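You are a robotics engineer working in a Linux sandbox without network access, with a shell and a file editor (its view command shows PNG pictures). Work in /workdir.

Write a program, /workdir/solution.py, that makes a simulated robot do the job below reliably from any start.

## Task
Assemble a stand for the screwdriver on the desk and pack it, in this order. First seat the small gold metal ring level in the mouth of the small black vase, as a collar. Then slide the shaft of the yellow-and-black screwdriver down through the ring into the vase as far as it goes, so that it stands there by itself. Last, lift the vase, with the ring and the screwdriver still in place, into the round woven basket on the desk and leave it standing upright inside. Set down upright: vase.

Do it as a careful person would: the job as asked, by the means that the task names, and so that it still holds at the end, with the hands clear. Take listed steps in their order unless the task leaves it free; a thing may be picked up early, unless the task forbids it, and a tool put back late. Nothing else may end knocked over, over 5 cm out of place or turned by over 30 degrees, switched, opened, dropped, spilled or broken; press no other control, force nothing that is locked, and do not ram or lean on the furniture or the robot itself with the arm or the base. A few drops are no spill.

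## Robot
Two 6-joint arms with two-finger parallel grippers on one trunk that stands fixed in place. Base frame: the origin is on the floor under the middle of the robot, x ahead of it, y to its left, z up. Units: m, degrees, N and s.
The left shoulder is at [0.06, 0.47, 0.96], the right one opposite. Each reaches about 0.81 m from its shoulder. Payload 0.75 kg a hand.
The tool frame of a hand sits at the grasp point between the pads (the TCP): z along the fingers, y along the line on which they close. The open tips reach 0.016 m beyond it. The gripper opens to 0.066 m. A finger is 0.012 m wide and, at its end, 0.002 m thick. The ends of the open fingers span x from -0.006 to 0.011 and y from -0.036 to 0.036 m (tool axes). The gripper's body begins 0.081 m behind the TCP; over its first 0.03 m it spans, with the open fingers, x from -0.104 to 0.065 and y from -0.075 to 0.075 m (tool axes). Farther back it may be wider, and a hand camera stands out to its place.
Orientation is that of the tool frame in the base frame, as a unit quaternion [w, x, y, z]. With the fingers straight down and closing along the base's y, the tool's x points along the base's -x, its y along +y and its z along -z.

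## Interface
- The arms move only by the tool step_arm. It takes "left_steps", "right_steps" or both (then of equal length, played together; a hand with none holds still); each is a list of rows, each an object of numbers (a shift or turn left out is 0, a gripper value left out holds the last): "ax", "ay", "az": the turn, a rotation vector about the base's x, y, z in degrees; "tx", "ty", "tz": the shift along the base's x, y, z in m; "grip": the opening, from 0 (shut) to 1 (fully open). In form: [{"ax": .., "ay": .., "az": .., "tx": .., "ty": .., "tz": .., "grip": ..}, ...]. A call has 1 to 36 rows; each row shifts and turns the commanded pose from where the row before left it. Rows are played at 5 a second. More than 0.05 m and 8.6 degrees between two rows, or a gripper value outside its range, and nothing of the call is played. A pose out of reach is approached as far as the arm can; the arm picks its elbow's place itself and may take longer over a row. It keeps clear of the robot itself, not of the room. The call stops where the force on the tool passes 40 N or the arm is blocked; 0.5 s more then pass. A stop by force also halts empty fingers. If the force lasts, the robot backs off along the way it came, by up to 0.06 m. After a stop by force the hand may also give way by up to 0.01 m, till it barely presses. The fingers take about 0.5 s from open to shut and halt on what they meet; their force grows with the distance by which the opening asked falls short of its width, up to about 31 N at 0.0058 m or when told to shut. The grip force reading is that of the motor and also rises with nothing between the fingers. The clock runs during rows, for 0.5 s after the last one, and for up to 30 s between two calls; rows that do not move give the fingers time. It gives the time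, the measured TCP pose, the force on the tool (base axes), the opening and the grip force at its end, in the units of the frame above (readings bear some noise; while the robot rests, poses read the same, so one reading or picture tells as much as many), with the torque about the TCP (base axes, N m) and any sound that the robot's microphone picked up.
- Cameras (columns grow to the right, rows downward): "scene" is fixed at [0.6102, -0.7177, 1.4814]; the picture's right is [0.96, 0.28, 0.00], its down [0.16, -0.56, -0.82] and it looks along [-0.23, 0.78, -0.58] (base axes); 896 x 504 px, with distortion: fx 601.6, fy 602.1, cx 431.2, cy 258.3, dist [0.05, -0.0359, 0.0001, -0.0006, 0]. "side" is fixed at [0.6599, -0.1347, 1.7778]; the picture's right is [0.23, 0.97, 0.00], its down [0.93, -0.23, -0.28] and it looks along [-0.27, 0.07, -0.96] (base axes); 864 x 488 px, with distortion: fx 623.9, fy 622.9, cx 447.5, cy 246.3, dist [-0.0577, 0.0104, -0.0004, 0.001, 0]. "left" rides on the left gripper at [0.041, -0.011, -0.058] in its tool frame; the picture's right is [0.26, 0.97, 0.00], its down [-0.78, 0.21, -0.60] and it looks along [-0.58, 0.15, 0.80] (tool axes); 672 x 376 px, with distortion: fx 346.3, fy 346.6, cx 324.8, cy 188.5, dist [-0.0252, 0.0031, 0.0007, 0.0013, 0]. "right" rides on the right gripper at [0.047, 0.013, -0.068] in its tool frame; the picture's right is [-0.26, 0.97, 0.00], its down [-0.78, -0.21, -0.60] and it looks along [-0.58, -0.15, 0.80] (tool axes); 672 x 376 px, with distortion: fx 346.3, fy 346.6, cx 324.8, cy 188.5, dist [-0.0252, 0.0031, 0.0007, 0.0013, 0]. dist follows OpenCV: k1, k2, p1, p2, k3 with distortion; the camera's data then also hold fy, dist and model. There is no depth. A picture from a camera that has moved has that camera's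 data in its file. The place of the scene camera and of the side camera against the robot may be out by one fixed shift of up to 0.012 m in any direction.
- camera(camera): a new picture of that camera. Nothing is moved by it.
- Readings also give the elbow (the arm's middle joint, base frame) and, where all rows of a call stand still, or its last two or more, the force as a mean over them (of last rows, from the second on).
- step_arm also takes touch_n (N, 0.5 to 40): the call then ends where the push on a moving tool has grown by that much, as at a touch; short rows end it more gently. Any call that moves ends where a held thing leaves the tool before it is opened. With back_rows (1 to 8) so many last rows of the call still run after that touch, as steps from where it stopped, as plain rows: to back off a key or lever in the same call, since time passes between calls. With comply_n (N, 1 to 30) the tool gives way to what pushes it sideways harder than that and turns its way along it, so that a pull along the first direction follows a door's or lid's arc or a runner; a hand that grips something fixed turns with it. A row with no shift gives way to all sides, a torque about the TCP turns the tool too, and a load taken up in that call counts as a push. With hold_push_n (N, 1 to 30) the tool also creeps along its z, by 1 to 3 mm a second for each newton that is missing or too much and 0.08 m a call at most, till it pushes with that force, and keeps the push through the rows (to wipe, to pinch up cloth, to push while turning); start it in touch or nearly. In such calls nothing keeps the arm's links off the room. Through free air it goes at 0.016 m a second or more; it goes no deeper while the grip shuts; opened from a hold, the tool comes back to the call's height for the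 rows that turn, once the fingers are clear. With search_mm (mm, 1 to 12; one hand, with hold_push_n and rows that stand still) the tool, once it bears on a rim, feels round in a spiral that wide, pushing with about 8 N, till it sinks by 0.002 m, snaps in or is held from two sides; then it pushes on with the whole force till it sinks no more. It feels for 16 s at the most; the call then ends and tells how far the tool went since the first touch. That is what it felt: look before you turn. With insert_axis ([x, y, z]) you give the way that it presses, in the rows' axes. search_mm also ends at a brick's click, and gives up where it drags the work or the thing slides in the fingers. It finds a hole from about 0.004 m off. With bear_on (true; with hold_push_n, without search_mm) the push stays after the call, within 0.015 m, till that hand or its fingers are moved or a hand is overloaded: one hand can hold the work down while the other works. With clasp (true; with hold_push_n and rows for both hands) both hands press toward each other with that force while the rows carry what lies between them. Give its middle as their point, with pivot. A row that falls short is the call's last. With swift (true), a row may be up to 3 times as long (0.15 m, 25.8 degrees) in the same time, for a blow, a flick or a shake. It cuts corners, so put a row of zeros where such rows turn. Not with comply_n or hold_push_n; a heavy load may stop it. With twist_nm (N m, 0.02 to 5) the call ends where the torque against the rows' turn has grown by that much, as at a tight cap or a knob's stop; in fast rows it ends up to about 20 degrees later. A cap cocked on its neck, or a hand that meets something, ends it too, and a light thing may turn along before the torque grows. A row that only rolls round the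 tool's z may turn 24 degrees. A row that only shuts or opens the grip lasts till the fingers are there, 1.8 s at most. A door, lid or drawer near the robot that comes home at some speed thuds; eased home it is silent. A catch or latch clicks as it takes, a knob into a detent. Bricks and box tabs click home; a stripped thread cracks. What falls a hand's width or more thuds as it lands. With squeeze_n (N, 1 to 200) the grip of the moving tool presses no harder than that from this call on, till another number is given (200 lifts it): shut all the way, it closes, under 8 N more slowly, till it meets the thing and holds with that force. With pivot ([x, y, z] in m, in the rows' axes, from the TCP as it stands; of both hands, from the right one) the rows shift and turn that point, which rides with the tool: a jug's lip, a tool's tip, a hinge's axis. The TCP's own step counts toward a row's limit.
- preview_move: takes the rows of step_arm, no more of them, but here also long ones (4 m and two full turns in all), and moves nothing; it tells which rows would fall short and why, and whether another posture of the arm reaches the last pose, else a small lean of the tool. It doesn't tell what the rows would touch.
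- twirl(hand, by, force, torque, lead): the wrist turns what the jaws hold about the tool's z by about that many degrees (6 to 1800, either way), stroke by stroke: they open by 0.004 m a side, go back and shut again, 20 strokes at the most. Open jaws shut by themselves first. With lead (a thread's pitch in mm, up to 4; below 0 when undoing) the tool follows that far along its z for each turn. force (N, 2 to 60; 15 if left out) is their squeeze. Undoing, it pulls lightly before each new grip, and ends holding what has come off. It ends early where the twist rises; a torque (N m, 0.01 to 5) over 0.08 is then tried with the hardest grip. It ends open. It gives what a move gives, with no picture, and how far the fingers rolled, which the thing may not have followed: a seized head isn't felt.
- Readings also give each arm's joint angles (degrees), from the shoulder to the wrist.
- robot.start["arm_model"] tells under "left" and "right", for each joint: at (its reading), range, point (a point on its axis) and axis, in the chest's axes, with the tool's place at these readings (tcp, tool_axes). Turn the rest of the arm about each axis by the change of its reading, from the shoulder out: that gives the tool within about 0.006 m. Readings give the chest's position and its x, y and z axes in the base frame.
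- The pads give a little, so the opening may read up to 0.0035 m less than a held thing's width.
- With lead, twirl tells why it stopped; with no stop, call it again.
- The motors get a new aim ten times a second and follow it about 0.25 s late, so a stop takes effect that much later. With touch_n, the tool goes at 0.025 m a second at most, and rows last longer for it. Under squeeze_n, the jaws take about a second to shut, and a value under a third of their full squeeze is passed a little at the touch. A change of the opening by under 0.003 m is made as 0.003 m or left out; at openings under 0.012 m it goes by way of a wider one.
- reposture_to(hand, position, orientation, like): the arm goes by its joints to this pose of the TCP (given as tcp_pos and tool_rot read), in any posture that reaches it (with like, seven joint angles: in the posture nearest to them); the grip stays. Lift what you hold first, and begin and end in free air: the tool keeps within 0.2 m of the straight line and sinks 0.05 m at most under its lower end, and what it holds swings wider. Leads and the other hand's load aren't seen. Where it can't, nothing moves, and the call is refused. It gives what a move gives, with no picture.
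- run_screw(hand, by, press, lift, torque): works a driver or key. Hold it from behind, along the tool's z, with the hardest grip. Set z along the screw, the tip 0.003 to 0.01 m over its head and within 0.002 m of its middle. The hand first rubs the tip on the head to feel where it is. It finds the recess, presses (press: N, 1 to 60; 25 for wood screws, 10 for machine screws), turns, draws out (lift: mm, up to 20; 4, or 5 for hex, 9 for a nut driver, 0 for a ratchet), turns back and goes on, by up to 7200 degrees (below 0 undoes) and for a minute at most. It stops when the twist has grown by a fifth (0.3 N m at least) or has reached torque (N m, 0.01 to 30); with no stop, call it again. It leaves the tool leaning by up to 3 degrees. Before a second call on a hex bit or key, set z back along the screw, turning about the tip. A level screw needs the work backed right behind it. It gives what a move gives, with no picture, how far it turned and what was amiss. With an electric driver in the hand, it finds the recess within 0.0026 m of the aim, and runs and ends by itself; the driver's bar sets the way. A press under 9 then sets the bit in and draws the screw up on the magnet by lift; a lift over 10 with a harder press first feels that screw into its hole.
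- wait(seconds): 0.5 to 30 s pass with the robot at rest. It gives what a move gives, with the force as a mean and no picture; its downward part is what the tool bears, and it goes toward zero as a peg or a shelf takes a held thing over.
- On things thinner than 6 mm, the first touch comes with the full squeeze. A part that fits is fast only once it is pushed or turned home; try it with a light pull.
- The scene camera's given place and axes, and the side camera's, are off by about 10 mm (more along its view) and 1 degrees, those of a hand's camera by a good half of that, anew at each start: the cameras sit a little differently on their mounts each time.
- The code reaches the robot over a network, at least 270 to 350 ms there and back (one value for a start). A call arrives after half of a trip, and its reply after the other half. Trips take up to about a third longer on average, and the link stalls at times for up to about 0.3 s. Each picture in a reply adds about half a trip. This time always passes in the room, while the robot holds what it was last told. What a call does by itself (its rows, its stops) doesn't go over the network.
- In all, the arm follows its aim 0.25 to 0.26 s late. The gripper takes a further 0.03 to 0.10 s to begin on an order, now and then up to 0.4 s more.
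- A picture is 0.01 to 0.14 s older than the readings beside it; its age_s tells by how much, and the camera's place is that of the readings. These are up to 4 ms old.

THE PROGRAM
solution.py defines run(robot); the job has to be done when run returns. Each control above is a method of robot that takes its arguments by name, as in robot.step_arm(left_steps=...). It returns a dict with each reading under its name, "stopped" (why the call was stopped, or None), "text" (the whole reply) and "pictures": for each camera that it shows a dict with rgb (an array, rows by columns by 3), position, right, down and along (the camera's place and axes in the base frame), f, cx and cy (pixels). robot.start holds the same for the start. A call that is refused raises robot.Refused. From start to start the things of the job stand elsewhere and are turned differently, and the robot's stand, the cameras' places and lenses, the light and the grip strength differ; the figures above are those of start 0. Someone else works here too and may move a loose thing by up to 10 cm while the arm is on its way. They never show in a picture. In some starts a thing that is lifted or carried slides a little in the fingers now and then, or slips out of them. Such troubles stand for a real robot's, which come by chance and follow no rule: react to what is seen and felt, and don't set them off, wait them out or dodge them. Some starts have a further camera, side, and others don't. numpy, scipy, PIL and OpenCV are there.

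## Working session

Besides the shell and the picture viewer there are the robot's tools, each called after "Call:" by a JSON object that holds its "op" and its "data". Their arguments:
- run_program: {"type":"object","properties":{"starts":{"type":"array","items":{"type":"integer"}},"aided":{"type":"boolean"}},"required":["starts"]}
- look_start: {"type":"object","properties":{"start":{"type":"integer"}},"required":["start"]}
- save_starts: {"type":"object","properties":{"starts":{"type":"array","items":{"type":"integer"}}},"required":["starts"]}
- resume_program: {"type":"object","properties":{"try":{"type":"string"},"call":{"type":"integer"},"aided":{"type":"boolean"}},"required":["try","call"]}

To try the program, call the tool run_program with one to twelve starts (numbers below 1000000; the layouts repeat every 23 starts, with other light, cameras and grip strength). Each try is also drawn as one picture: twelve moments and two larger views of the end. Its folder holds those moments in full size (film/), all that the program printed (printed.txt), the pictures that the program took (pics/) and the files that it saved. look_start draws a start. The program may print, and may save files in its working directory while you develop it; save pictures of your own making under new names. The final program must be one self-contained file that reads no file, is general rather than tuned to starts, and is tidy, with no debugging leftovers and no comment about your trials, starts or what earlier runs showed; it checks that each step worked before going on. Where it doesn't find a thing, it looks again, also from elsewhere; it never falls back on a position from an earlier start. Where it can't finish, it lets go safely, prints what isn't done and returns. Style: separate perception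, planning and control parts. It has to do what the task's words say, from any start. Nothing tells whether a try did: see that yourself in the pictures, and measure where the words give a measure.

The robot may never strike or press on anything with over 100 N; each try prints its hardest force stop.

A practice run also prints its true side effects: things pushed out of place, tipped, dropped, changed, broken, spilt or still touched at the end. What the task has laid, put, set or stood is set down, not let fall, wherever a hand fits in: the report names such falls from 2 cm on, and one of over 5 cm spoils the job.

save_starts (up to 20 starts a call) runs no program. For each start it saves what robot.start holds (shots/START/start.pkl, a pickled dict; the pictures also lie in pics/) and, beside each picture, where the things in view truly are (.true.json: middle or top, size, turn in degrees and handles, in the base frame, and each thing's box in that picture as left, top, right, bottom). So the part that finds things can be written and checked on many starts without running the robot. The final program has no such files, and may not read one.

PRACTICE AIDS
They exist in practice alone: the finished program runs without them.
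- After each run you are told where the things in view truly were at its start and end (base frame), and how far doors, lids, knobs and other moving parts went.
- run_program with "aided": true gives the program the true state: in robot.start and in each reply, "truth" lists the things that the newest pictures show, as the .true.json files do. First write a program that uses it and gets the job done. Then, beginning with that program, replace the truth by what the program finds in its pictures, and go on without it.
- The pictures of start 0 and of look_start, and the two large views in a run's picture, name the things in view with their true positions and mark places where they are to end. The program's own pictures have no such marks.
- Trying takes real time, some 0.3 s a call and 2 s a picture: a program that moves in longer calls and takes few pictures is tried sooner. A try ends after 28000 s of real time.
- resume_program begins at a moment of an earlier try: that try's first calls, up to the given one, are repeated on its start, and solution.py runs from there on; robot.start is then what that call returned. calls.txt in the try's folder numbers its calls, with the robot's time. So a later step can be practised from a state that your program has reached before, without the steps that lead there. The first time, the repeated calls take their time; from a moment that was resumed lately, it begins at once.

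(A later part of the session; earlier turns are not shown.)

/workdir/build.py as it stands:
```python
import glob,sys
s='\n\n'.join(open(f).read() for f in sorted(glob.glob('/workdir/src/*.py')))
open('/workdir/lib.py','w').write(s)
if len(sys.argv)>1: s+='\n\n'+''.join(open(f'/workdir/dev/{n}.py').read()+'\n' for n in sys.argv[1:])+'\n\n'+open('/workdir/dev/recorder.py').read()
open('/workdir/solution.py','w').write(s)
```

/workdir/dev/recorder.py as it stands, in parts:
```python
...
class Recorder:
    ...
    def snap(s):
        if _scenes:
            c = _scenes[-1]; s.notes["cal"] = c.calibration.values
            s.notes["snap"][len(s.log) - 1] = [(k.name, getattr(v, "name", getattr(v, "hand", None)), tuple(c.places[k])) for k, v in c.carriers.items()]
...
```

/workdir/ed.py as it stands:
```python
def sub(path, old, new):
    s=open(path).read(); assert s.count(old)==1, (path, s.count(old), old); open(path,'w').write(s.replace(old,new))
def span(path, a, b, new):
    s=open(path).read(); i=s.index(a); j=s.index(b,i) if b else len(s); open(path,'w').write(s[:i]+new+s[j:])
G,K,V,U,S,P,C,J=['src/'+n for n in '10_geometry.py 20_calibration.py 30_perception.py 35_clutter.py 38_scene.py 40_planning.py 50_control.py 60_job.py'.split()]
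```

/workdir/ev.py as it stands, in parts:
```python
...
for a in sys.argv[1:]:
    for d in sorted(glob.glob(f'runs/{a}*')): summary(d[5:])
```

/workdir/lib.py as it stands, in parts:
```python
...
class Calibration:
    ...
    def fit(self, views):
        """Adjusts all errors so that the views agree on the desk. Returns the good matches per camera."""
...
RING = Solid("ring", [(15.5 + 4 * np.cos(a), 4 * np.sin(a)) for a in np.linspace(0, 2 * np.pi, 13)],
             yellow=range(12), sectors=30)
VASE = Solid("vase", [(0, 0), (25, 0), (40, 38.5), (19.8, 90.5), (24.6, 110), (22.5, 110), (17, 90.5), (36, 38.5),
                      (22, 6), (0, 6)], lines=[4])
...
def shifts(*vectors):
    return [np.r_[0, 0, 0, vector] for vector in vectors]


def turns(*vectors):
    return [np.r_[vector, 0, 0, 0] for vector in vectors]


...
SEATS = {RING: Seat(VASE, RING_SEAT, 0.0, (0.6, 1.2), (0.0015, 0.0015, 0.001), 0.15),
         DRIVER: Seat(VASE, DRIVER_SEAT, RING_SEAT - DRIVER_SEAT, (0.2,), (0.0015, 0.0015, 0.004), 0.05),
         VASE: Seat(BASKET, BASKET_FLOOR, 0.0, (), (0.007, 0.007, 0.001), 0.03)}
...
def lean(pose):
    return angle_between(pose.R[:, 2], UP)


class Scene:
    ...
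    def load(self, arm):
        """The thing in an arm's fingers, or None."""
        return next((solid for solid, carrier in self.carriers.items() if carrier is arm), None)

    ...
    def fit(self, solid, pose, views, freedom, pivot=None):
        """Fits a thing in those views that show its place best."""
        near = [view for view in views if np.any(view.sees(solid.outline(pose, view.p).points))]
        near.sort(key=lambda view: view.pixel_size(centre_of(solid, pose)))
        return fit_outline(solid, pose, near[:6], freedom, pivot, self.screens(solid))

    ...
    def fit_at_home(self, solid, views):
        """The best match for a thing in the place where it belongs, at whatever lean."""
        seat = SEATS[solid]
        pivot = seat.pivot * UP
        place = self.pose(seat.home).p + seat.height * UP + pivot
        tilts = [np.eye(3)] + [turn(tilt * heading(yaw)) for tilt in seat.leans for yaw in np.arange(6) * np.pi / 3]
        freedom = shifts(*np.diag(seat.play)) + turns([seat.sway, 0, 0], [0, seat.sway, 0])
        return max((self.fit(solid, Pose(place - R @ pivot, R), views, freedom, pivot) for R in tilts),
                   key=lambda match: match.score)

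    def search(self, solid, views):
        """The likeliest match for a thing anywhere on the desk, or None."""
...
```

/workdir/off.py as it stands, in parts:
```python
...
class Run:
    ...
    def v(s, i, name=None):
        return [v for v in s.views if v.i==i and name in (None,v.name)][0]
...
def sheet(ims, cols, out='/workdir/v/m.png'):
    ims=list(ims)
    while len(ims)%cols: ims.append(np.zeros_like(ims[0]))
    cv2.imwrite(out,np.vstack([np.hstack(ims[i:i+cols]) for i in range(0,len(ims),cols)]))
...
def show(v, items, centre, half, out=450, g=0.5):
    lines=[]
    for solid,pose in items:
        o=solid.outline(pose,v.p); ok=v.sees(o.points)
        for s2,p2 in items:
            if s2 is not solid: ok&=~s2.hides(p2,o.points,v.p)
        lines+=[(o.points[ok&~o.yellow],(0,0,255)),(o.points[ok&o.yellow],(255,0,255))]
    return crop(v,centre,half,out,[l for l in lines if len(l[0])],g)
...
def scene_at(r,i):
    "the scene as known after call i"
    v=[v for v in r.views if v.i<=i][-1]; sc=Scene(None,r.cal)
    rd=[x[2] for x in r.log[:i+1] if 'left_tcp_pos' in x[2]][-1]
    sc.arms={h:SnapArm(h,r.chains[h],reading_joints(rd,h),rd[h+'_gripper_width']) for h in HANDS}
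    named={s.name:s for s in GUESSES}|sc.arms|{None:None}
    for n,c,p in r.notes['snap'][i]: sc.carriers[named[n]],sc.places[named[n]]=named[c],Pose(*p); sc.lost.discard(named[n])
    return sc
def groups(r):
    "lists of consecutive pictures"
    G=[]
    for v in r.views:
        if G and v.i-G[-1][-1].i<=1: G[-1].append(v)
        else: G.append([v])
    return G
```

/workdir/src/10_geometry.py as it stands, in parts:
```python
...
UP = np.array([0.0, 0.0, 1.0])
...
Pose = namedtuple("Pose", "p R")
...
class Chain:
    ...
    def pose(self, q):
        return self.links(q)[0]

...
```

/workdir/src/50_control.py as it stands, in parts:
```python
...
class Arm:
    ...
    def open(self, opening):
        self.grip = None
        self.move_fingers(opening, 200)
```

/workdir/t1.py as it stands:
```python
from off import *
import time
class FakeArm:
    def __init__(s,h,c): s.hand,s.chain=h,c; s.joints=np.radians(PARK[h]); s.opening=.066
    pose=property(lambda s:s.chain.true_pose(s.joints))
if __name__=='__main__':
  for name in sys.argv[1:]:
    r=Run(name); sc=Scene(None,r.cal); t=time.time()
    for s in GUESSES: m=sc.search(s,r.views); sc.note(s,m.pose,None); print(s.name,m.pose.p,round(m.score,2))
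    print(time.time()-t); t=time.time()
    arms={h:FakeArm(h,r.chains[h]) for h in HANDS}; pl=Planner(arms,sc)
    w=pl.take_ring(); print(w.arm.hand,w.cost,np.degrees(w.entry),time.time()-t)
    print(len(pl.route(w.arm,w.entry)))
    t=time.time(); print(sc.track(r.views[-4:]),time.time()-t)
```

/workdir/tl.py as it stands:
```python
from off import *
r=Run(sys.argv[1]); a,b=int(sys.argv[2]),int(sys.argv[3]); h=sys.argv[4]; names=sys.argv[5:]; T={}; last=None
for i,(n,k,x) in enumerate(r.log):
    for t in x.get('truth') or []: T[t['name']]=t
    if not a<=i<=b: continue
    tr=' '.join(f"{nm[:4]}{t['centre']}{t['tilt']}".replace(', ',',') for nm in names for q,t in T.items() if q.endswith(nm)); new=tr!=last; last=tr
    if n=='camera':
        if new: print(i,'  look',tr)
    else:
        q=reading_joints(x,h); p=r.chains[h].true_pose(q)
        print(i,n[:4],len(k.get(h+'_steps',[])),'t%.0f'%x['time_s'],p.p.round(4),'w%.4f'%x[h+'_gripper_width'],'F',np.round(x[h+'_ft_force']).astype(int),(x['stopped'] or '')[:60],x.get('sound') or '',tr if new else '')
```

View /workdir/v/m.png

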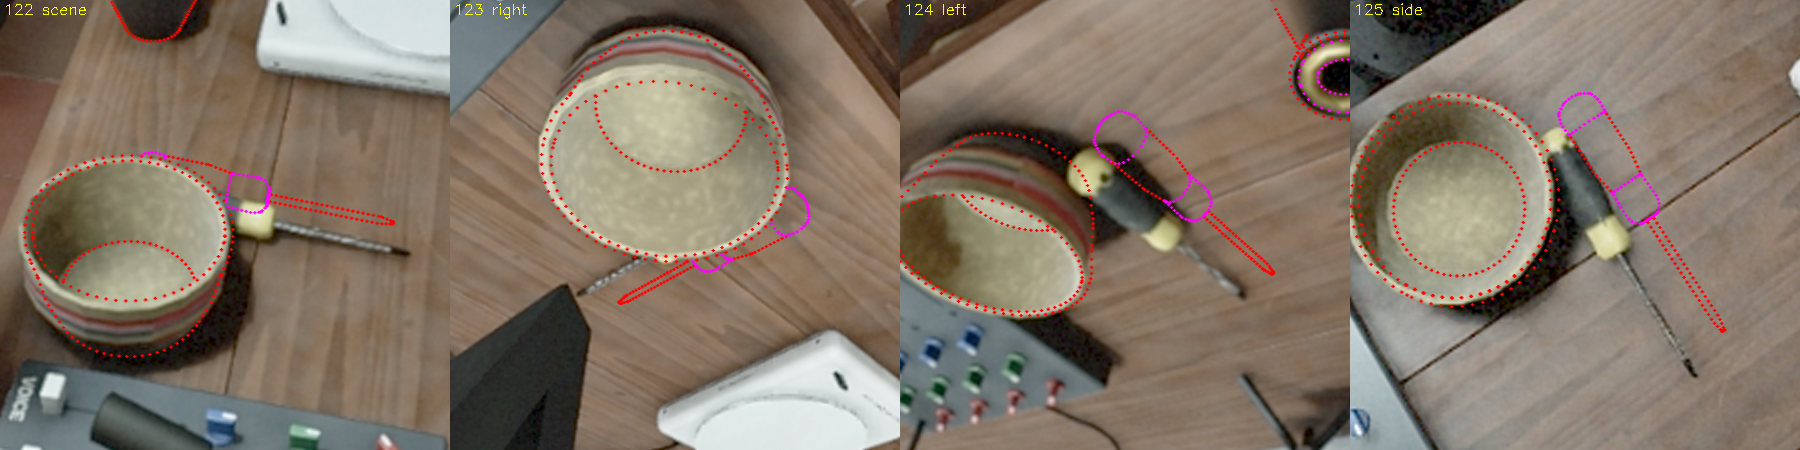

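```bash
cd /workdir && sed -i "s/for d in sorted(glob.glob(f'runs\/{a}\*')): summary(d\[5:\])/for d in sorted(glob.glob(f'runs\/{a}*\/log.pkl')): summary(d[5:-8])/" ev.py && python3 ev.py 038 | tail -7; python3 tl.py 038_start96 88 150 left ring | cut -c1-110; cat > t30.py <<'E'
import pickle,glob,numpy as np
for p in sorted(glob.glob('runs/03[0278]*/log.pkl')+glob.glob('runs/029*/log.pkl')):
    log,notes=pickle.load(open(p,'rb')); T={}; T0={}; said=dict(notes.get('said',[]))
    for i,(n,k,x) in enumerate(log):
        for t in x.get('truth') or []: nm=t['name'].split()[-1]; T[nm]=t; T0.setdefault(nm,t)
        if i-7 in said and ('no longer' in said[i-7] or 'slipped' in said[i-7]):
            print(p[5:-8],said[i-7][9:32],[(nm[:4],(np.array(T[nm]['centre'])-T0[nm]['centre']).round(3).tolist(),{k:v for k,v in T[nm].items() if k.startswith('turn') or k=='yaw'}) for nm in ('screwdriver','vase','basket','ring') if np.linalg.norm(np.array(T[nm]['centre'])-T0[nm]['centre'])>.005 and T[nm]['centre'][2]<.87])
E
python3 t30.py
```

```text
038_start89 82:ring moved [ 0.001  0.    -0.008] leve(r5) take-s(r1) 123:scre slid [-0.011 -0.001 -0.   ] take-v(r0) 167:vase slid [-0.     0.005 -0.   ] chec(r0) 203:"Done: the vase stands in the b" end tilts 0 0 87
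038_start91 86:ring moved [ 0.     0.001 -0.007] leve(r1) take-s(r0) 131:scre slid [ 0.006  0.    -0.001] take-v(r0) 178:vase slid [ 0.    -0.006 -0.   ] 188:vase slid [-0.001  0.005  0.001] 190:vase slid [ 0.001 -0.007  0.001] chec(r0) 214:"Done: the vase stands in the b" end tilts 0 0 86
038_start92 86:ring moved [ 0.    -0.001 -0.008] leve(r4) take-s(r1) 131:scre slid [-0.002 -0.012  0.001] take-v(r1) chec(r0) 212:"Done: the vase stands in the b" end tilts 0 0 97
038_start93 88:ring moved [-0.001  0.    -0.006] leve(r4) take-s(r2) 135:scre slid [-0.005 -0.001  0.001] 142:"something is in the way of the " take-v(r2) 222:ring moved [-0.001 -0.005 -0.015] 222:vase moved [-0.001 -0.003 -0.015] chec(r2) 228:"Done: the vase stands in the b" end tilts 0 2 87
038_start94 83:ring moved [-0.002 -0.003 -0.006] leve(r6) take-s(r1) 107:scre moved [-0.061  0.036  0.   ] 111:"the screwdriver is no longer wh" take-s(r1) take-v(r1) chec(r1) 225:"Done: the vase stands in the b" end tilts 0 1 89
038_start95 90:ring moved [ 0.001 -0.001 -0.008] leve(r16) take-s(r1) 127:scre slid [0.069 0.047 0.118] 127:STOP in row 9 (right hand): the held thing left the tool; 128:"the load has slipped out of the" take-s(r1) 153:scre slid [0.014 0.    0.077] 153:STOP in row 5 (left hand): the held thing left the tool;  154:"the load has slipped out of the" take-s(r1) 184:scre slid [0.008 0.008 0.001] take-v(r1) chec(r1) 269:"Done: the vase stands in the b" end tilts 0 1 83
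038_start96 89:ring moved [ 0.     0.    -0.008] leve(r0) 112:"the ring is not level yet." leve(r0) 125:"the ring is not level yet." leve(r0) 137:"the ring is not level yet." leve(r0) take-s(r0) 157:scre moved [0.032 0.01  0.   ] 158:scre moved [0.025 0.007 0.   ] 159:scre moved [0.017 0.005 0.   ] 161:"the screwdriver is no longer wh" take-s(r0) take-v(r0) chec(r0) 275:"Done: the vase stands in the b" end tilts 0 0 84
88 step 2 t156 [0.3211 0.1765 0.9295] w0.0408 F [ 6 -6  4]   ring[0.32,0.18,0.916]2
89 step 2 t158 [0.3211 0.1765 0.9295] w0.0478 F [ 5 -4  2]   ring[0.32,0.18,0.908]0
90 step 5 t159 [0.3176 0.1769 0.9782] w0.0478 F [  0   2 -10]   
95 step 2 t163 [0.3211 0.1766 0.9821] w0.0298 F [-12  12  -7]   
100 step 5 t167 [0.3222 0.1774 0.9398] w0.0298 F [ 0 -1  5]   
101 step 2 t168 [0.3212 0.1786 0.9384] w0.0298 F [ 3 -4  6]   
102 step 2 t170 [0.3201 0.1776 0.9384] w0.0298 F [-5  7 -2]   
103 step 2 t171 [0.3218 0.1753 0.9413] w0.0298 F [-9 11 -4]   
104 step 2 t172 [0.3218 0.1753 0.9413] w0.0298 F [ 2 -2  5]   
105 step 2 t174 [0.3196 0.1777 0.9377] w0.0298 F [ 2 -3  5]   
106 step 2 t175 [0.3211 0.1781 0.9387] w0.0298 F [-12  11  -4]   
107 step 8 t177 [0.3211 0.1759 0.9287] w0.0295 F [ 6 -4 14]   
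108 step 5 t179 [0.3203 0.1769 0.9824] w0.0298 F [ -2   1 -10]   
113 step 10 t184 [0.3224 0.1804 0.9824] w0.0247 F [ 10 -11   2]   
118 step 3 t188 [0.3216 0.1813 0.9462] w0.0247 F [ 3 -2  7]   
119 step 7 t191 [0.3222 0.1806 0.9373] w0.0276 F [ 2 -2  7]   
120 step 8 t194 [0.3229 0.1799 0.929 ] w0.0283 F [ 6 -8 16]   
121 step 5 t196 [0.3212 0.1807 0.9805] w0.0276 F [ -1   2 -10]   
126 step 3 t200 [0.3221 0.1802 0.9828] w0.0276 F [-4  5 -6]   
131 step 5 t204 [0.3219 0.1788 0.9399] w0.0276 F [ 2 -3  7]   
132 step 9 t207 [0.3224 0.1793 0.9288] w0.0281 F [ 5 -7 18]   
133 step 5 t208 [0.322  0.1818 0.9795] w0.0276 F [  0   1 -10]   
138 step 2 t212 [0.3226 0.1796 0.9828] w0.0276 F [-5  7 -8]   
143 step 5 t216 [0.3214 0.1784 0.9402] w0.0276 F [ 2 -2  6]   
144 step 2 t218 [0.3228 0.1799 0.9391] w0.0276 F [ 2 -2  6]   
145 step 9 t220 [0.3235 0.1802 0.9295] w0.0276 F [ 2  0 17]   
146 step 5 t222 [0.3216 0.1793 0.9783] w0.0276 F [ -1   1 -10]   
029_start23 the vase is no longer w []
029_start35 the screwdriver is no l [('scre', [0.08, -0.037, 0.0], {'yaw': 1.0})]
029_start41 the vase is no longer w []
029_start41 the screwdriver is no l [('scre', [0.051, 0.025, 0.0], {'yaw': 0.0})]
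030_start42 the screwdriver is no l [('scre', [-0.014, -0.004, 0.0], {'yaw': -2.0})]
030_start43 the screwdriver is no l [('scre', [0.042, 0.079, 0.0], {'yaw': 5.0})]
030_start44 the basket is no longer [('vase', [0.131, -0.129, -0.021], {'yaw': 141.0}), ('bask', [0.03, -0.02, 0.0], {'yaw': -125.0}), ('ring', [0.093, -0.083, 0.0], {'yaw': 102.0})]
030_start45 the screwdriver is no l [('scre', [-0.052, 0.007, 0.0], {'yaw': 6.0})]
032_start60 the basket is no longer []
032_start60 the basket is no longer [('scre', [-0.161, 0.117, 0.001], {'yaw': 74.0}), ('vase', [0.017, -0.025, -0.021], {'yaw': -16.0}), ('bask', [0.022, -0.023, 0.0], {'yaw': 160.0}), ('ring', [-0.028, 0.036, 0.015], {'yaw': -23.0})]
032_start60 the vase is no longer w [('scre', [-0.161, 0.117, 0.001], {'yaw': 74.0}), ('vase', [0.017, -0.025, -0.021], {'yaw': -16.0}), ('bask', [0.022, -0.023, 0.0], {'yaw': 160.0}), ('ring', [-0.028, 0.036, 0.015], {'yaw': -23.0})]
032_start60 the ring no longer sits [('vase', [0.044, -0.023, -0.014], {'yaw': 13.0}), ('bask', [0.024, -0.025, 0.0], {'yaw': 158.0}), ('ring', [0.049, 0.058, 0.0], {'yaw': 83.0})]
032_start61 the screwdriver is no l [('scre', [0.061, 0.081, 0.0], {'yaw': 2.0})]
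032_start61 the load has slipped ou [('scre', [0.029, 0.129, -0.004], {'yaw': 0.0})]
037_start61 the screwdriver is no l [('scre', [-0.05, 0.051, 0.0], {'yaw': -1.0})]
037_start63 the screwdriver is no l [('scre', [0.063, -0.029, 0.0], {'yaw': 0.0})]
037_start81 the load has slipped ou [('scre', [-0.029, 0.025, -0.002], {'yaw': -8.0})]
037_start84 the load has slipped ou [('scre', [-0.125, 0.047, -0.007], {'yaw': 20.0})]
038_start86 the load has slipped ou [('scre', [-0.017, -0.036, -0.005], {'yaw': -3.0})]
038_start94 the screwdriver is no l [('scre', [-0.064, 0.039, 0.0], {'yaw': -3.0})]
038_start95 the load has slipped ou [('scre', [-0.069, 0.05, -0.007], {'yaw': -16.0})]
038_start95 the load has slipped ou [('scre', [-0.081, 0.052, -0.007], {'yaw': -12.0})]
038_start96 the screwdriver is no l [('scre', [0.074, 0.022, 0.0], {'yaw': 0.0})]
```

```bash
cd /workdir && cat > t31.py <<'E'
from off import *
r=Run('038_start96'); ims=[]
for a in (109,122,134):
    vs=[v for v in r.views if a<=v.i<=a+3]; sc=scene_at(r,a); vp=sc.pose(VASE)
    m=sc.fit_at_home(RING,vs); print(a,vp.p,m.pose.p,np.degrees(lean(m.pose)),m.score,m.seen)
    seat=SEATS[RING]; fr=shifts(*np.diag(seat.play))
    l=sc.fit(RING,Pose(vp.p+UP*seat.height,np.eye(3)),vs,fr); print('  level',l.pose.p,l.score,l.seen,[ (v.name,round(sc.fit(RING,l.pose,[v],shifts([1e-5,0,0])).score,2),round(sc.fit(RING,m.pose,[v],shifts([1e-5,0,0])).score,2)) for v in vs])
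    if a<130: ims+=[show(v,[(RING,m.pose)],vp.p+.11*UP,.04,380) for v in vs]
sheet(ims,4)
E
python3 t31.py
```

```text
109 [0.3195 0.1794 0.8003] [0.3184 0.1796 0.9104] 34.27332362728076 0.5880550653426865 1.9432867615530331
  level [0.3186 0.1788 0.9106] 0.5619871756797471 1.8356333275625416 [('scene', 0.0, 0.0), ('right', 0.13, 0.12), ('left', 0.69, 0.7), ('side', 0.0, 0.0)]
122 [0.3193 0.1802 0.7999] [0.3179 0.1794 0.9116] 11.683328897352437 0.5969892628527076 2.0
  level [0.3183 0.1792 0.9101] 0.575373294495157 1.811078713094077 [('scene', 0.0, 0.0), ('right', 0.11, 0.18), ('left', 0.71, 0.71), ('side', 0.0, 0.0)]
134 [0.3193 0.18   0.7995] [0.3179 0.1793 0.9115] 13.566421121793304 0.5936106914470463 2.0
  level [0.3184 0.1789 0.9101] 0.5822335307730231 1.8372890969978037 [('scene', 0.0, 0.0), ('right', 0.13, 0.18), ('left', 0.71, 0.71), ('side', 0.0, 0.0)]
```

View /workdir/v/m.png

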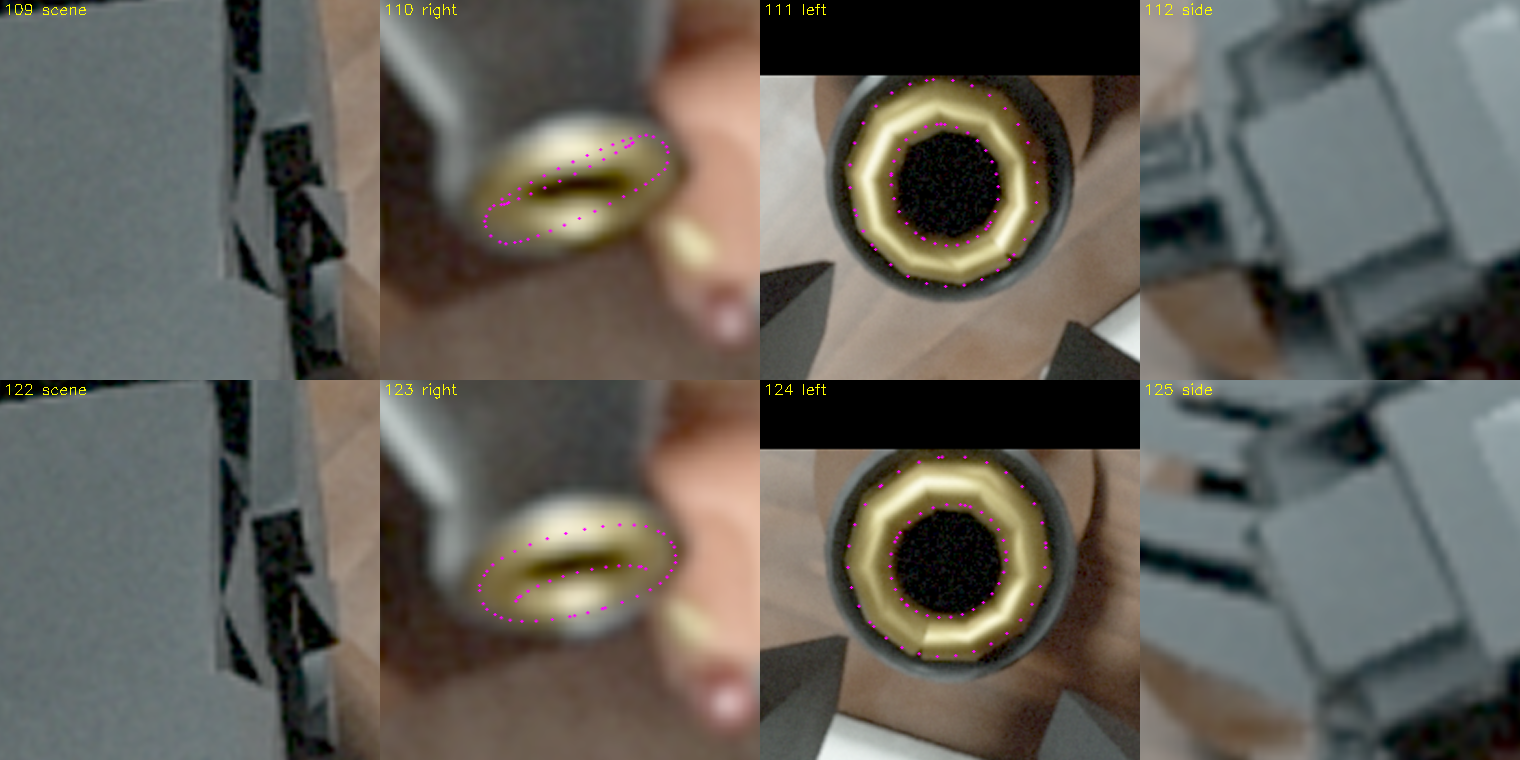

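```bash
cd /workdir && cat > t32.py <<'E'
from off import *
import glob,os
part=int(sys.argv[1]); out=[]
runs=[p[5:-8] for p in sorted(glob.glob('runs/*/log.pkl')) if p[5:8] in('029','030','032','037','038')][part::2]
for name in runs:
    r=Run(name); st=r.notes['steps']
    for g in groups(r):
        i=g[0].i; snap={a:b for a,b,c in r.notes['snap'].get(i,[])}
        if snap.get('ring')!='vase' or snap.get('vase') is not None or snap.get('screwdriver')=='vase' or len(g)<3: continue
        g=list({v.name:v for v in g}.values()) if len(g)<=4 else g[:len(r.cal.slots)]
        step=[s for s in st if s[0]<i][-1]
        if step[1] not in('seat_ring','level_ring','stand_driver'): continue
        k=sum(1 for o in out if o[0]==name and o[2]==step)
        if step[1]=='stand_driver' and k>0: continue
        sc=scene_at(r,i); vp=sc.pose(VASE); seat=SEATS[RING]
        t=[v for k,v in g[-1].T.items() if k.endswith('ring')][0]
        m=sc.fit_at_home(RING,g); p0=Pose(vp.p+UP*seat.height,np.eye(3))
        l=sc.fit(RING,p0,g,shifts(*np.diag(seat.play)))
        f=sc.fit(RING,p0,g,shifts(*np.diag(seat.play))+turns([.15,0,0],[0,.15,0]))
        out.append((name,i,step,t['tilt'],np.degrees(lean(m.pose)),m.score,m.seen,l.score,np.degrees(lean(f.pose)),f.score))
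pickle.dump(out,open(f'v/tilt{part}.pkl','wb'))
E
(OMP_NUM_THREADS=1 python3 t32.py 0 > v/r0.txt 2>&1 &); OMP_NUM_THREADS=1 timeout 560 python3 t32.py 1 > v/r1.txt 2>&1; sleep 15; cat v/r0.txt v/r1.txt; python3 - <<'E'
import pickle,numpy as np
D=pickle.load(open('/workdir/v/tilt0.pkl','rb'))+pickle.load(open('/workdir/v/tilt1.pkl','rb'))
print(len(D))
for s in ('seat_ring','level_ring','stand_driver'):
    d=[x for x in D if x[2][1]==s]; e=np.array([x[4]-x[3] for x in d]); print(s,len(d),np.percentile(e,[0,10,50,90,100]).round(1))
for x in D:
    if abs(x[4]-x[3])>4 or x[3]>6: print(x[0],x[1],x[2][1][:5],'true',x[3],'est %.0f score %.2f seen %.1f ratio %.2f | fromlevel %.0f %.2f'%(x[4],x[5],x[6],x[5]/x[7],x[8],x[9]))
E
```

```text
179
seat_ring 42 [-6.3 -2.9  0.3  3.1  7.7]
level_ring 94 [-6.1 -2.4  2.1  5.5 34.3]
stand_driver 43 [-0.6  0.5  2.7  5.8 78.4]
029_start23 90 seat_ true 27 est 24 score 0.55 seen 2.8 ratio 1.42 | fromlevel 21 0.54
029_start23 95 level true 27 est 28 score 0.60 seen 2.9 ratio 1.18 | fromlevel 12 0.55
029_start30 96 seat_ true 10 est 10 score 0.49 seen 3.4 ratio 1.07 | fromlevel 6 0.48
029_start30 101 level true 10 est 11 score 0.47 seen 3.4 ratio 1.05 | fromlevel 6 0.47
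029_start30 108 level true 1 est 6 score 0.48 seen 3.5 ratio 1.02 | fromlevel 2 0.47
029_start30 135 stand true 1 est 7 score 0.41 seen 3.9 ratio 1.02 | fromlevel 2 0.41
029_start35 84 seat_ true 8 est 8 score 0.54 seen 2.8 ratio 1.06 | fromlevel 8 0.54
029_start35 89 level true 8 est 7 score 0.54 seen 2.9 ratio 1.04 | fromlevel 7 0.54
029_start35 102 level true 1 est 7 score 0.52 seen 2.6 ratio 1.01 | fromlevel 1 0.52
030_start44 85 seat_ true 11 est 10 score 0.57 seen 3.3 ratio 1.14 | fromlevel 10 0.57
030_start44 90 level true 11 est 9 score 0.54 seen 3.1 ratio 1.06 | fromlevel 9 0.54
030_start50 86 seat_ true 14 est 8 score 0.65 seen 2.8 ratio 1.04 | fromlevel 8 0.65
030_start50 91 level true 14 est 11 score 0.64 seen 2.8 ratio 1.04 | fromlevel 6 0.64
030_start50 127 stand true 0 est 4 score 0.50 seen 2.7 ratio 1.00 | fromlevel 4 0.50
032_start59 86 seat_ true 3 est 7 score 0.54 seen 3.0 ratio 1.05 | fromlevel 5 0.53
032_start61 98 seat_ true 11 est 10 score 0.55 seen 2.8 ratio 1.15 | fromlevel 8 0.54
032_start61 103 level true 11 est 8 score 0.57 seen 2.8 ratio 1.09 | fromlevel 8 0.57
037_start60 95 level true 1 est 5 score 0.52 seen 2.9 ratio 1.01 | fromlevel 5 0.52
037_start60 102 level true 0 est 4 score 0.55 seen 2.6 ratio 1.01 | fromlevel 4 0.55
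037_start60 129 stand true 0 est 5 score 0.54 seen 2.8 ratio 1.03 | fromlevel 5 0.54
037_start63 99 level true 0 est 4 score 0.60 seen 3.1 ratio 1.01 | fromlevel 3 0.60
037_start81 189 stand true 0 est 6 score 0.57 seen 2.7 ratio 1.04 | fromlevel 4 0.56
038_start95 92 seat_ true 16 est 14 score 0.50 seen 2.9 ratio 1.46 | fromlevel 13 0.50
038_start95 97 level true 16 est 15 score 0.52 seen 2.8 ratio 1.16 | fromlevel 13 0.51
038_start95 185 stand true 1 est 9 score 0.45 seen 3.0 ratio 1.03 | fromlevel 5 0.45
029_start24 90 seat_ true 23 est 18 score 0.60 seen 3.0 ratio 1.15 | fromlevel 12 0.59
029_start24 95 level true 23 est 17 score 0.61 seen 2.6 ratio 1.20 | fromlevel 14 0.59
029_start31 91 seat_ true 9 est 5 score 0.56 seen 3.3 ratio 1.03 | fromlevel 3 0.55
029_start31 96 level true 9 est 8 score 0.56 seen 2.6 ratio 1.03 | fromlevel 2 0.54
029_start31 106 level true 7 est 7 score 0.56 seen 2.6 ratio 1.03 | fromlevel 2 0.55
029_start31 111 level true 7 est 7 score 0.52 seen 3.3 ratio 1.02 | fromlevel 3 0.52
029_start41 159 stand true 0 est 7 score 0.51 seen 3.5 ratio 1.01 | fromlevel 4 0.50
030_start43 100 level true 0 est 5 score 0.53 seen 3.0 ratio 1.04 | fromlevel 5 0.53
030_start43 150 stand true 0 est 5 score 0.55 seen 3.1 ratio 1.03 | fromlevel 5 0.55
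030_start45 83 seat_ true 20 est 19 score 0.61 seen 3.0 ratio 1.09 | fromlevel 9 0.59
030_start45 88 level true 20 est 21 score 0.58 seen 3.5 ratio 1.24 | fromlevel 15 0.57
030_start51 100 level true 0 est 4 score 0.53 seen 3.0 ratio 1.02 | fromlevel 2 0.53
030_start51 127 stand true 0 est 5 score 0.47 seen 3.8 ratio 1.01 | fromlevel 2 0.46
032_start44 95 level true 0 est 4 score 0.51 seen 2.9 ratio 1.00 | fromlevel 3 0.51
032_start58 92 level true 4 est 10 score 0.50 seen 3.0 ratio 1.03 | fromlevel 7 0.50
032_start58 99 level true 0 est 6 score 0.52 seen 2.8 ratio 1.00 | fromlevel 4 0.52
032_start58 128 stand true 0 est 5 score 0.45 seen 2.7 ratio 1.01 | fromlevel 2 0.44
032_start60 91 seat_ true 8 est 10 score 0.52 seen 3.3 ratio 1.05 | fromlevel 7 0.51
032_start60 96 level true 8 est 10 score 0.53 seen 3.3 ratio 1.05 | fromlevel 8 0.52
032_start60 130 stand true 1 est 6 score 0.50 seen 2.8 ratio 1.04 | fromlevel 5 0.50
032_start60 325 stand true 0 est 78 score 0.21 seen 1.3 ratio 13.07 | fromlevel 3 0.02
037_start61 149 stand true 0 est 4 score 0.51 seen 3.2 ratio 1.01 | fromlevel 2 0.50
038_start96 91 seat_ true 0 est 8 score 0.57 seen 2.0 ratio 1.00 | fromlevel 5 0.56
038_start96 96 level true 0 est 30 score 0.58 seen 1.9 ratio 1.02 | fromlevel 5 0.56
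038_start96 109 level true 0 est 34 score 0.59 seen 1.9 ratio 1.05 | fromlevel 5 0.56
038_start96 114 level true 0 est 11 score 0.59 seen 2.0 ratio 1.03 | fromlevel 6 0.57
038_start96 122 level true 0 est 12 score 0.60 seen 2.0 ratio 1.04 | fromlevel 7 0.58
038_start96 127 level true 0 est 11 score 0.60 seen 2.0 ratio 1.02 | fromlevel 4 0.58
038_start96 134 level true 0 est 14 score 0.59 seen 2.0 ratio 1.02 | fromlevel 3 0.58
038_start96 147 level true 0 est 12 score 0.59 seen 2.0 ratio 1.03 | fromlevel 1 0.56
```

```bash
cd /workdir && cat > e.py <<'E'
from ed import *
sub(S,'''                   key=lambda match: match.score)

    def search''','''                   key=lambda match: match.score * (1 - 0.15 * lean(match.pose)))

    def search''')
sub(S,'''"""The best match for a thing in the place where it belongs, at whatever lean."""''','''"""The best match for a thing in the place where it belongs, at the least lean that explains the views."""''')
E
python3 e.py; python3 build.py; cat > t33.py <<'E'
from off import *
import glob,os
part=int(sys.argv[1]); out=[]
runs=[p[5:-8] for p in sorted(glob.glob('runs/*/log.pkl')) if p[5:8] in('029','030','032','037','038')][part::2]
for name in runs:
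    r=Run(name); st=r.notes['steps']; n=len(r.cal.slots)
    i=[s[0] for s in st if s[1]=='take' and s[2]=='screwdriver'][0]
    A=[v for v in r.views if v.i<=i][-n:]; B=[v for v in r.views if v.i>i][:n]
    own=min(A,key=lambda v:np.linalg.norm(v.p-[.37,.13,.91])); sc=scene_at(r,i)
    t=[v for k,v in own.T.items() if k.endswith('ring')][0]['tilt']
    e=[np.degrees(lean(sc.fit_at_home(RING,vs).pose)) for vs in (A,[own]+B,B)]
    print(name,t,np.round(e).astype(int),flush=True)
E
(OMP_NUM_THREADS=1 python3 t33.py 0 > v/r0.txt 2>&1 &); OMP_NUM_THREADS=1 timeout 560 python3 t33.py 1 > v/r1.txt 2>&1; sleep 10; cat v/r0.txt v/r1.txt | sed 's/_start/-/' | tr '\n' ';'
```

```text
029-23 1 [3 3 3];029-30 1 [6 2 4];029-35 1 [1 5 5];030-42 1 [4 3 2];030-44 0 [4 5 4];030-48 0 [3 3 3];030-50 0 [2 2 1];030-55 0 [3 4 4];032-42 3 [2 5 4];032-57 0 [3 3 3];032-59 1 [4 4 3];032-61 2 [6 5 4];037-60 0 [4 3 6];037-63 0 [3 3 2];037-75 1 [3 4 2];037-81 0 [4 5 5];038-85 2 [6 2 2];038-87 2 [0 2 4];038-91 0 [2 3 1];038-93 2 [1 1 2];038-95 1 [4 5 5];029-24 2 [2 2 3];029-31 2 [3 3 1];029-41 0 [2 3 4];030-43 0 [5 4 2];030-45 3 [2 3 1];030-49 4 [2 5 5];030-51 0 [2 4 1];030-56 1 [4 3 3];032-44 0 [2 3 3];032-58 0 [3 4 3];032-60 1 [ 4  5 10];032-62 2 [1 2 4];037-61 0 [2 3 3];037-64 1 [2 2 6];037-76 3 [0 2 1];037-84 0 [4 3 3];038-86 0 [3 2 1];038-89 1 [3 3 3];038-92 1 [4 2 5];038-94 1 [3 3 3];038-96 0 [12  3  2];
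```

```bash
cd /workdir && cat t4.py; python3 - <<'E'
from off import *
r=Run('038_start86'); print(np.degrees(r.chains['right'].limits).round()); 
E
```

```text
import os; os.environ['OMP_NUM_THREADS']=os.environ['OPENBLAS_NUM_THREADS']='1'
from t1 import *
L=np.load('layouts.npy'); s=pickle.load(open('shots/0/start.pkl','rb'))
arms={h:FakeArm(h,Chain(s,h)) for h in HANDS}
def d(w): return 'None' if not w else '%s %.1f %s'%(w.arm.hand[0],w.cost,np.degrees(w.entry).round().astype(int))
def fake_clutter(l):
    g=desk_grid(CELL); box=lambda c,h:np.all(np.abs(g[...,:2]-c)<h,axis=-1)
    taken=box(l[:2]+[.01,.165],[.03,.055])|box(l[:2]+[.22,.05],[.12,.1])|box([l[0]+.145,l[7]-.08-.15],[.14,.145])|box([.6,l[1]+.45],[.96-l[0]-.31,.18])
    c=Clutter.__new__(Clutter); c.corner=g[0,0,:2]; c.gaps=CELL*(ndimage.distance_transform_edt(~taken)-ndimage.distance_transform_edt(taken)); return c
def build(l):
    sc=Scene(None,None); sc.clutter=fake_clutter(l)
    sc.note(VASE,standing(l[0:2]),None); sc.note(RING,standing(l[2:4],.8045),None); sc.note(DRIVER,lying_driver(l[4:6]+[.1,0],0),None); sc.note(BASKET,standing(l[6:8]),None)
    return sc
def plan(sc):
    pl=Planner(arms,sc); v=sc.pose(VASE).p; w=pl.take_ring(); out=f'{v[:2].round(2)}'
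    out+=f' ring {w.arm.hand[0]} {w.cost:.1f} t{np.degrees(np.arcsin(-w.goal.R[2,0])):.0f}' if w else ' ring NONE'
    sc.note(RING,standing(v,.911),VASE); w=pl.press_ring([0,np.pi]); out+=f' press {w.arm.hand[0]} {w.cost:.1f}' if w else ' press NONE'
    w=pl.take_driver()
    if w:
        h=compose(inverse(sc.pose(DRIVER)),w.goal); p=pl.put_driver(w.arm,h)
        out+=f' | drv {w.cost-p.cost:.1f} t{np.degrees(np.arcsin(w.goal.R[0,2])):.0f} r{np.degrees(np.arcsin(w.goal.R[1,2])):.0f} a{h.p[2]:.3f} put {p.arm.hand[0]} {p.cost:.1f} e{np.degrees(w.entry[2]):.0f},{np.degrees(p.entry[2]):.0f}'
    else: out+=' | drv NONE'
    sc.note(DRIVER,standing(v,.812),VASE)
    w=pl.take_vase()
    if w:
        h=compose(inverse(sc.pose(VASE)),w.goal); p=pl.put_vase(w.arm,h)
        out+=f' | vase {w.arm.hand[0]} {w.cost-p.cost:.1f} p{np.degrees(np.arcsin(-w.goal.R[2,2])):.0f} put {p.cost:.1f} e{np.degrees(w.arm.chain.solve(w.goal,w.entry,UP)[2]):.0f},{np.degrees(p.entry[2]):.0f}'
    else: out+=' | vase NONE'
    return out
def displaced(seed):
    rng=np.random.default_rng(seed); l=L[seed%23]; s=[VASE,RING,DRIVER,BASKET,VASE][seed%5]
    for k in range(300):
        sc=build(l); dv=rng.uniform(.05,.1)*heading(rng.uniform(0,6.28)); p=shifted(sc.pose(s),dv); c,r=s.spheres(p)
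        if s is BASKET: c=c[-1:]; r=r[-1:]
        g=ndimage.map_coordinates(sc.clutter.gaps,(c[:,:2]-sc.clutter.corner).T/CELL,order=1,mode='nearest')
        ok=np.min(g-r)>.012 and np.min(c[:,0]-r*.7)>l[0]-.06
        for o,q in sc.bodies(s):
            c2,r2=o.spheres(q); ok&=np.min(np.linalg.norm(c[:,None,:2]-c2[:,:2],axis=2)-r[:,None]-r2)>.012
        if ok: sc.note(s,p,None); return f'{seed} {s.name[:4]} {dv[:2].round(2)} '+plan(sc)
    return f'{seed} none'
if __name__=='__main__':
    from multiprocessing import Pool
    if sys.argv[1]=='base':
        def f(i): return f'{i} '+plan(build(L[i]))
        print('\n'.join(Pool(2).map(f,range(23))))
    else: print('\n'.join(Pool(2).map(displaced,range(int(sys.argv[1]),int(sys.argv[2])),1)))
[[-175.  175.]
 [-104.   70.]
 [   2.  178.]
 [-175.  175.]
 [-105.  126.]
 [-175.  175.]]
```

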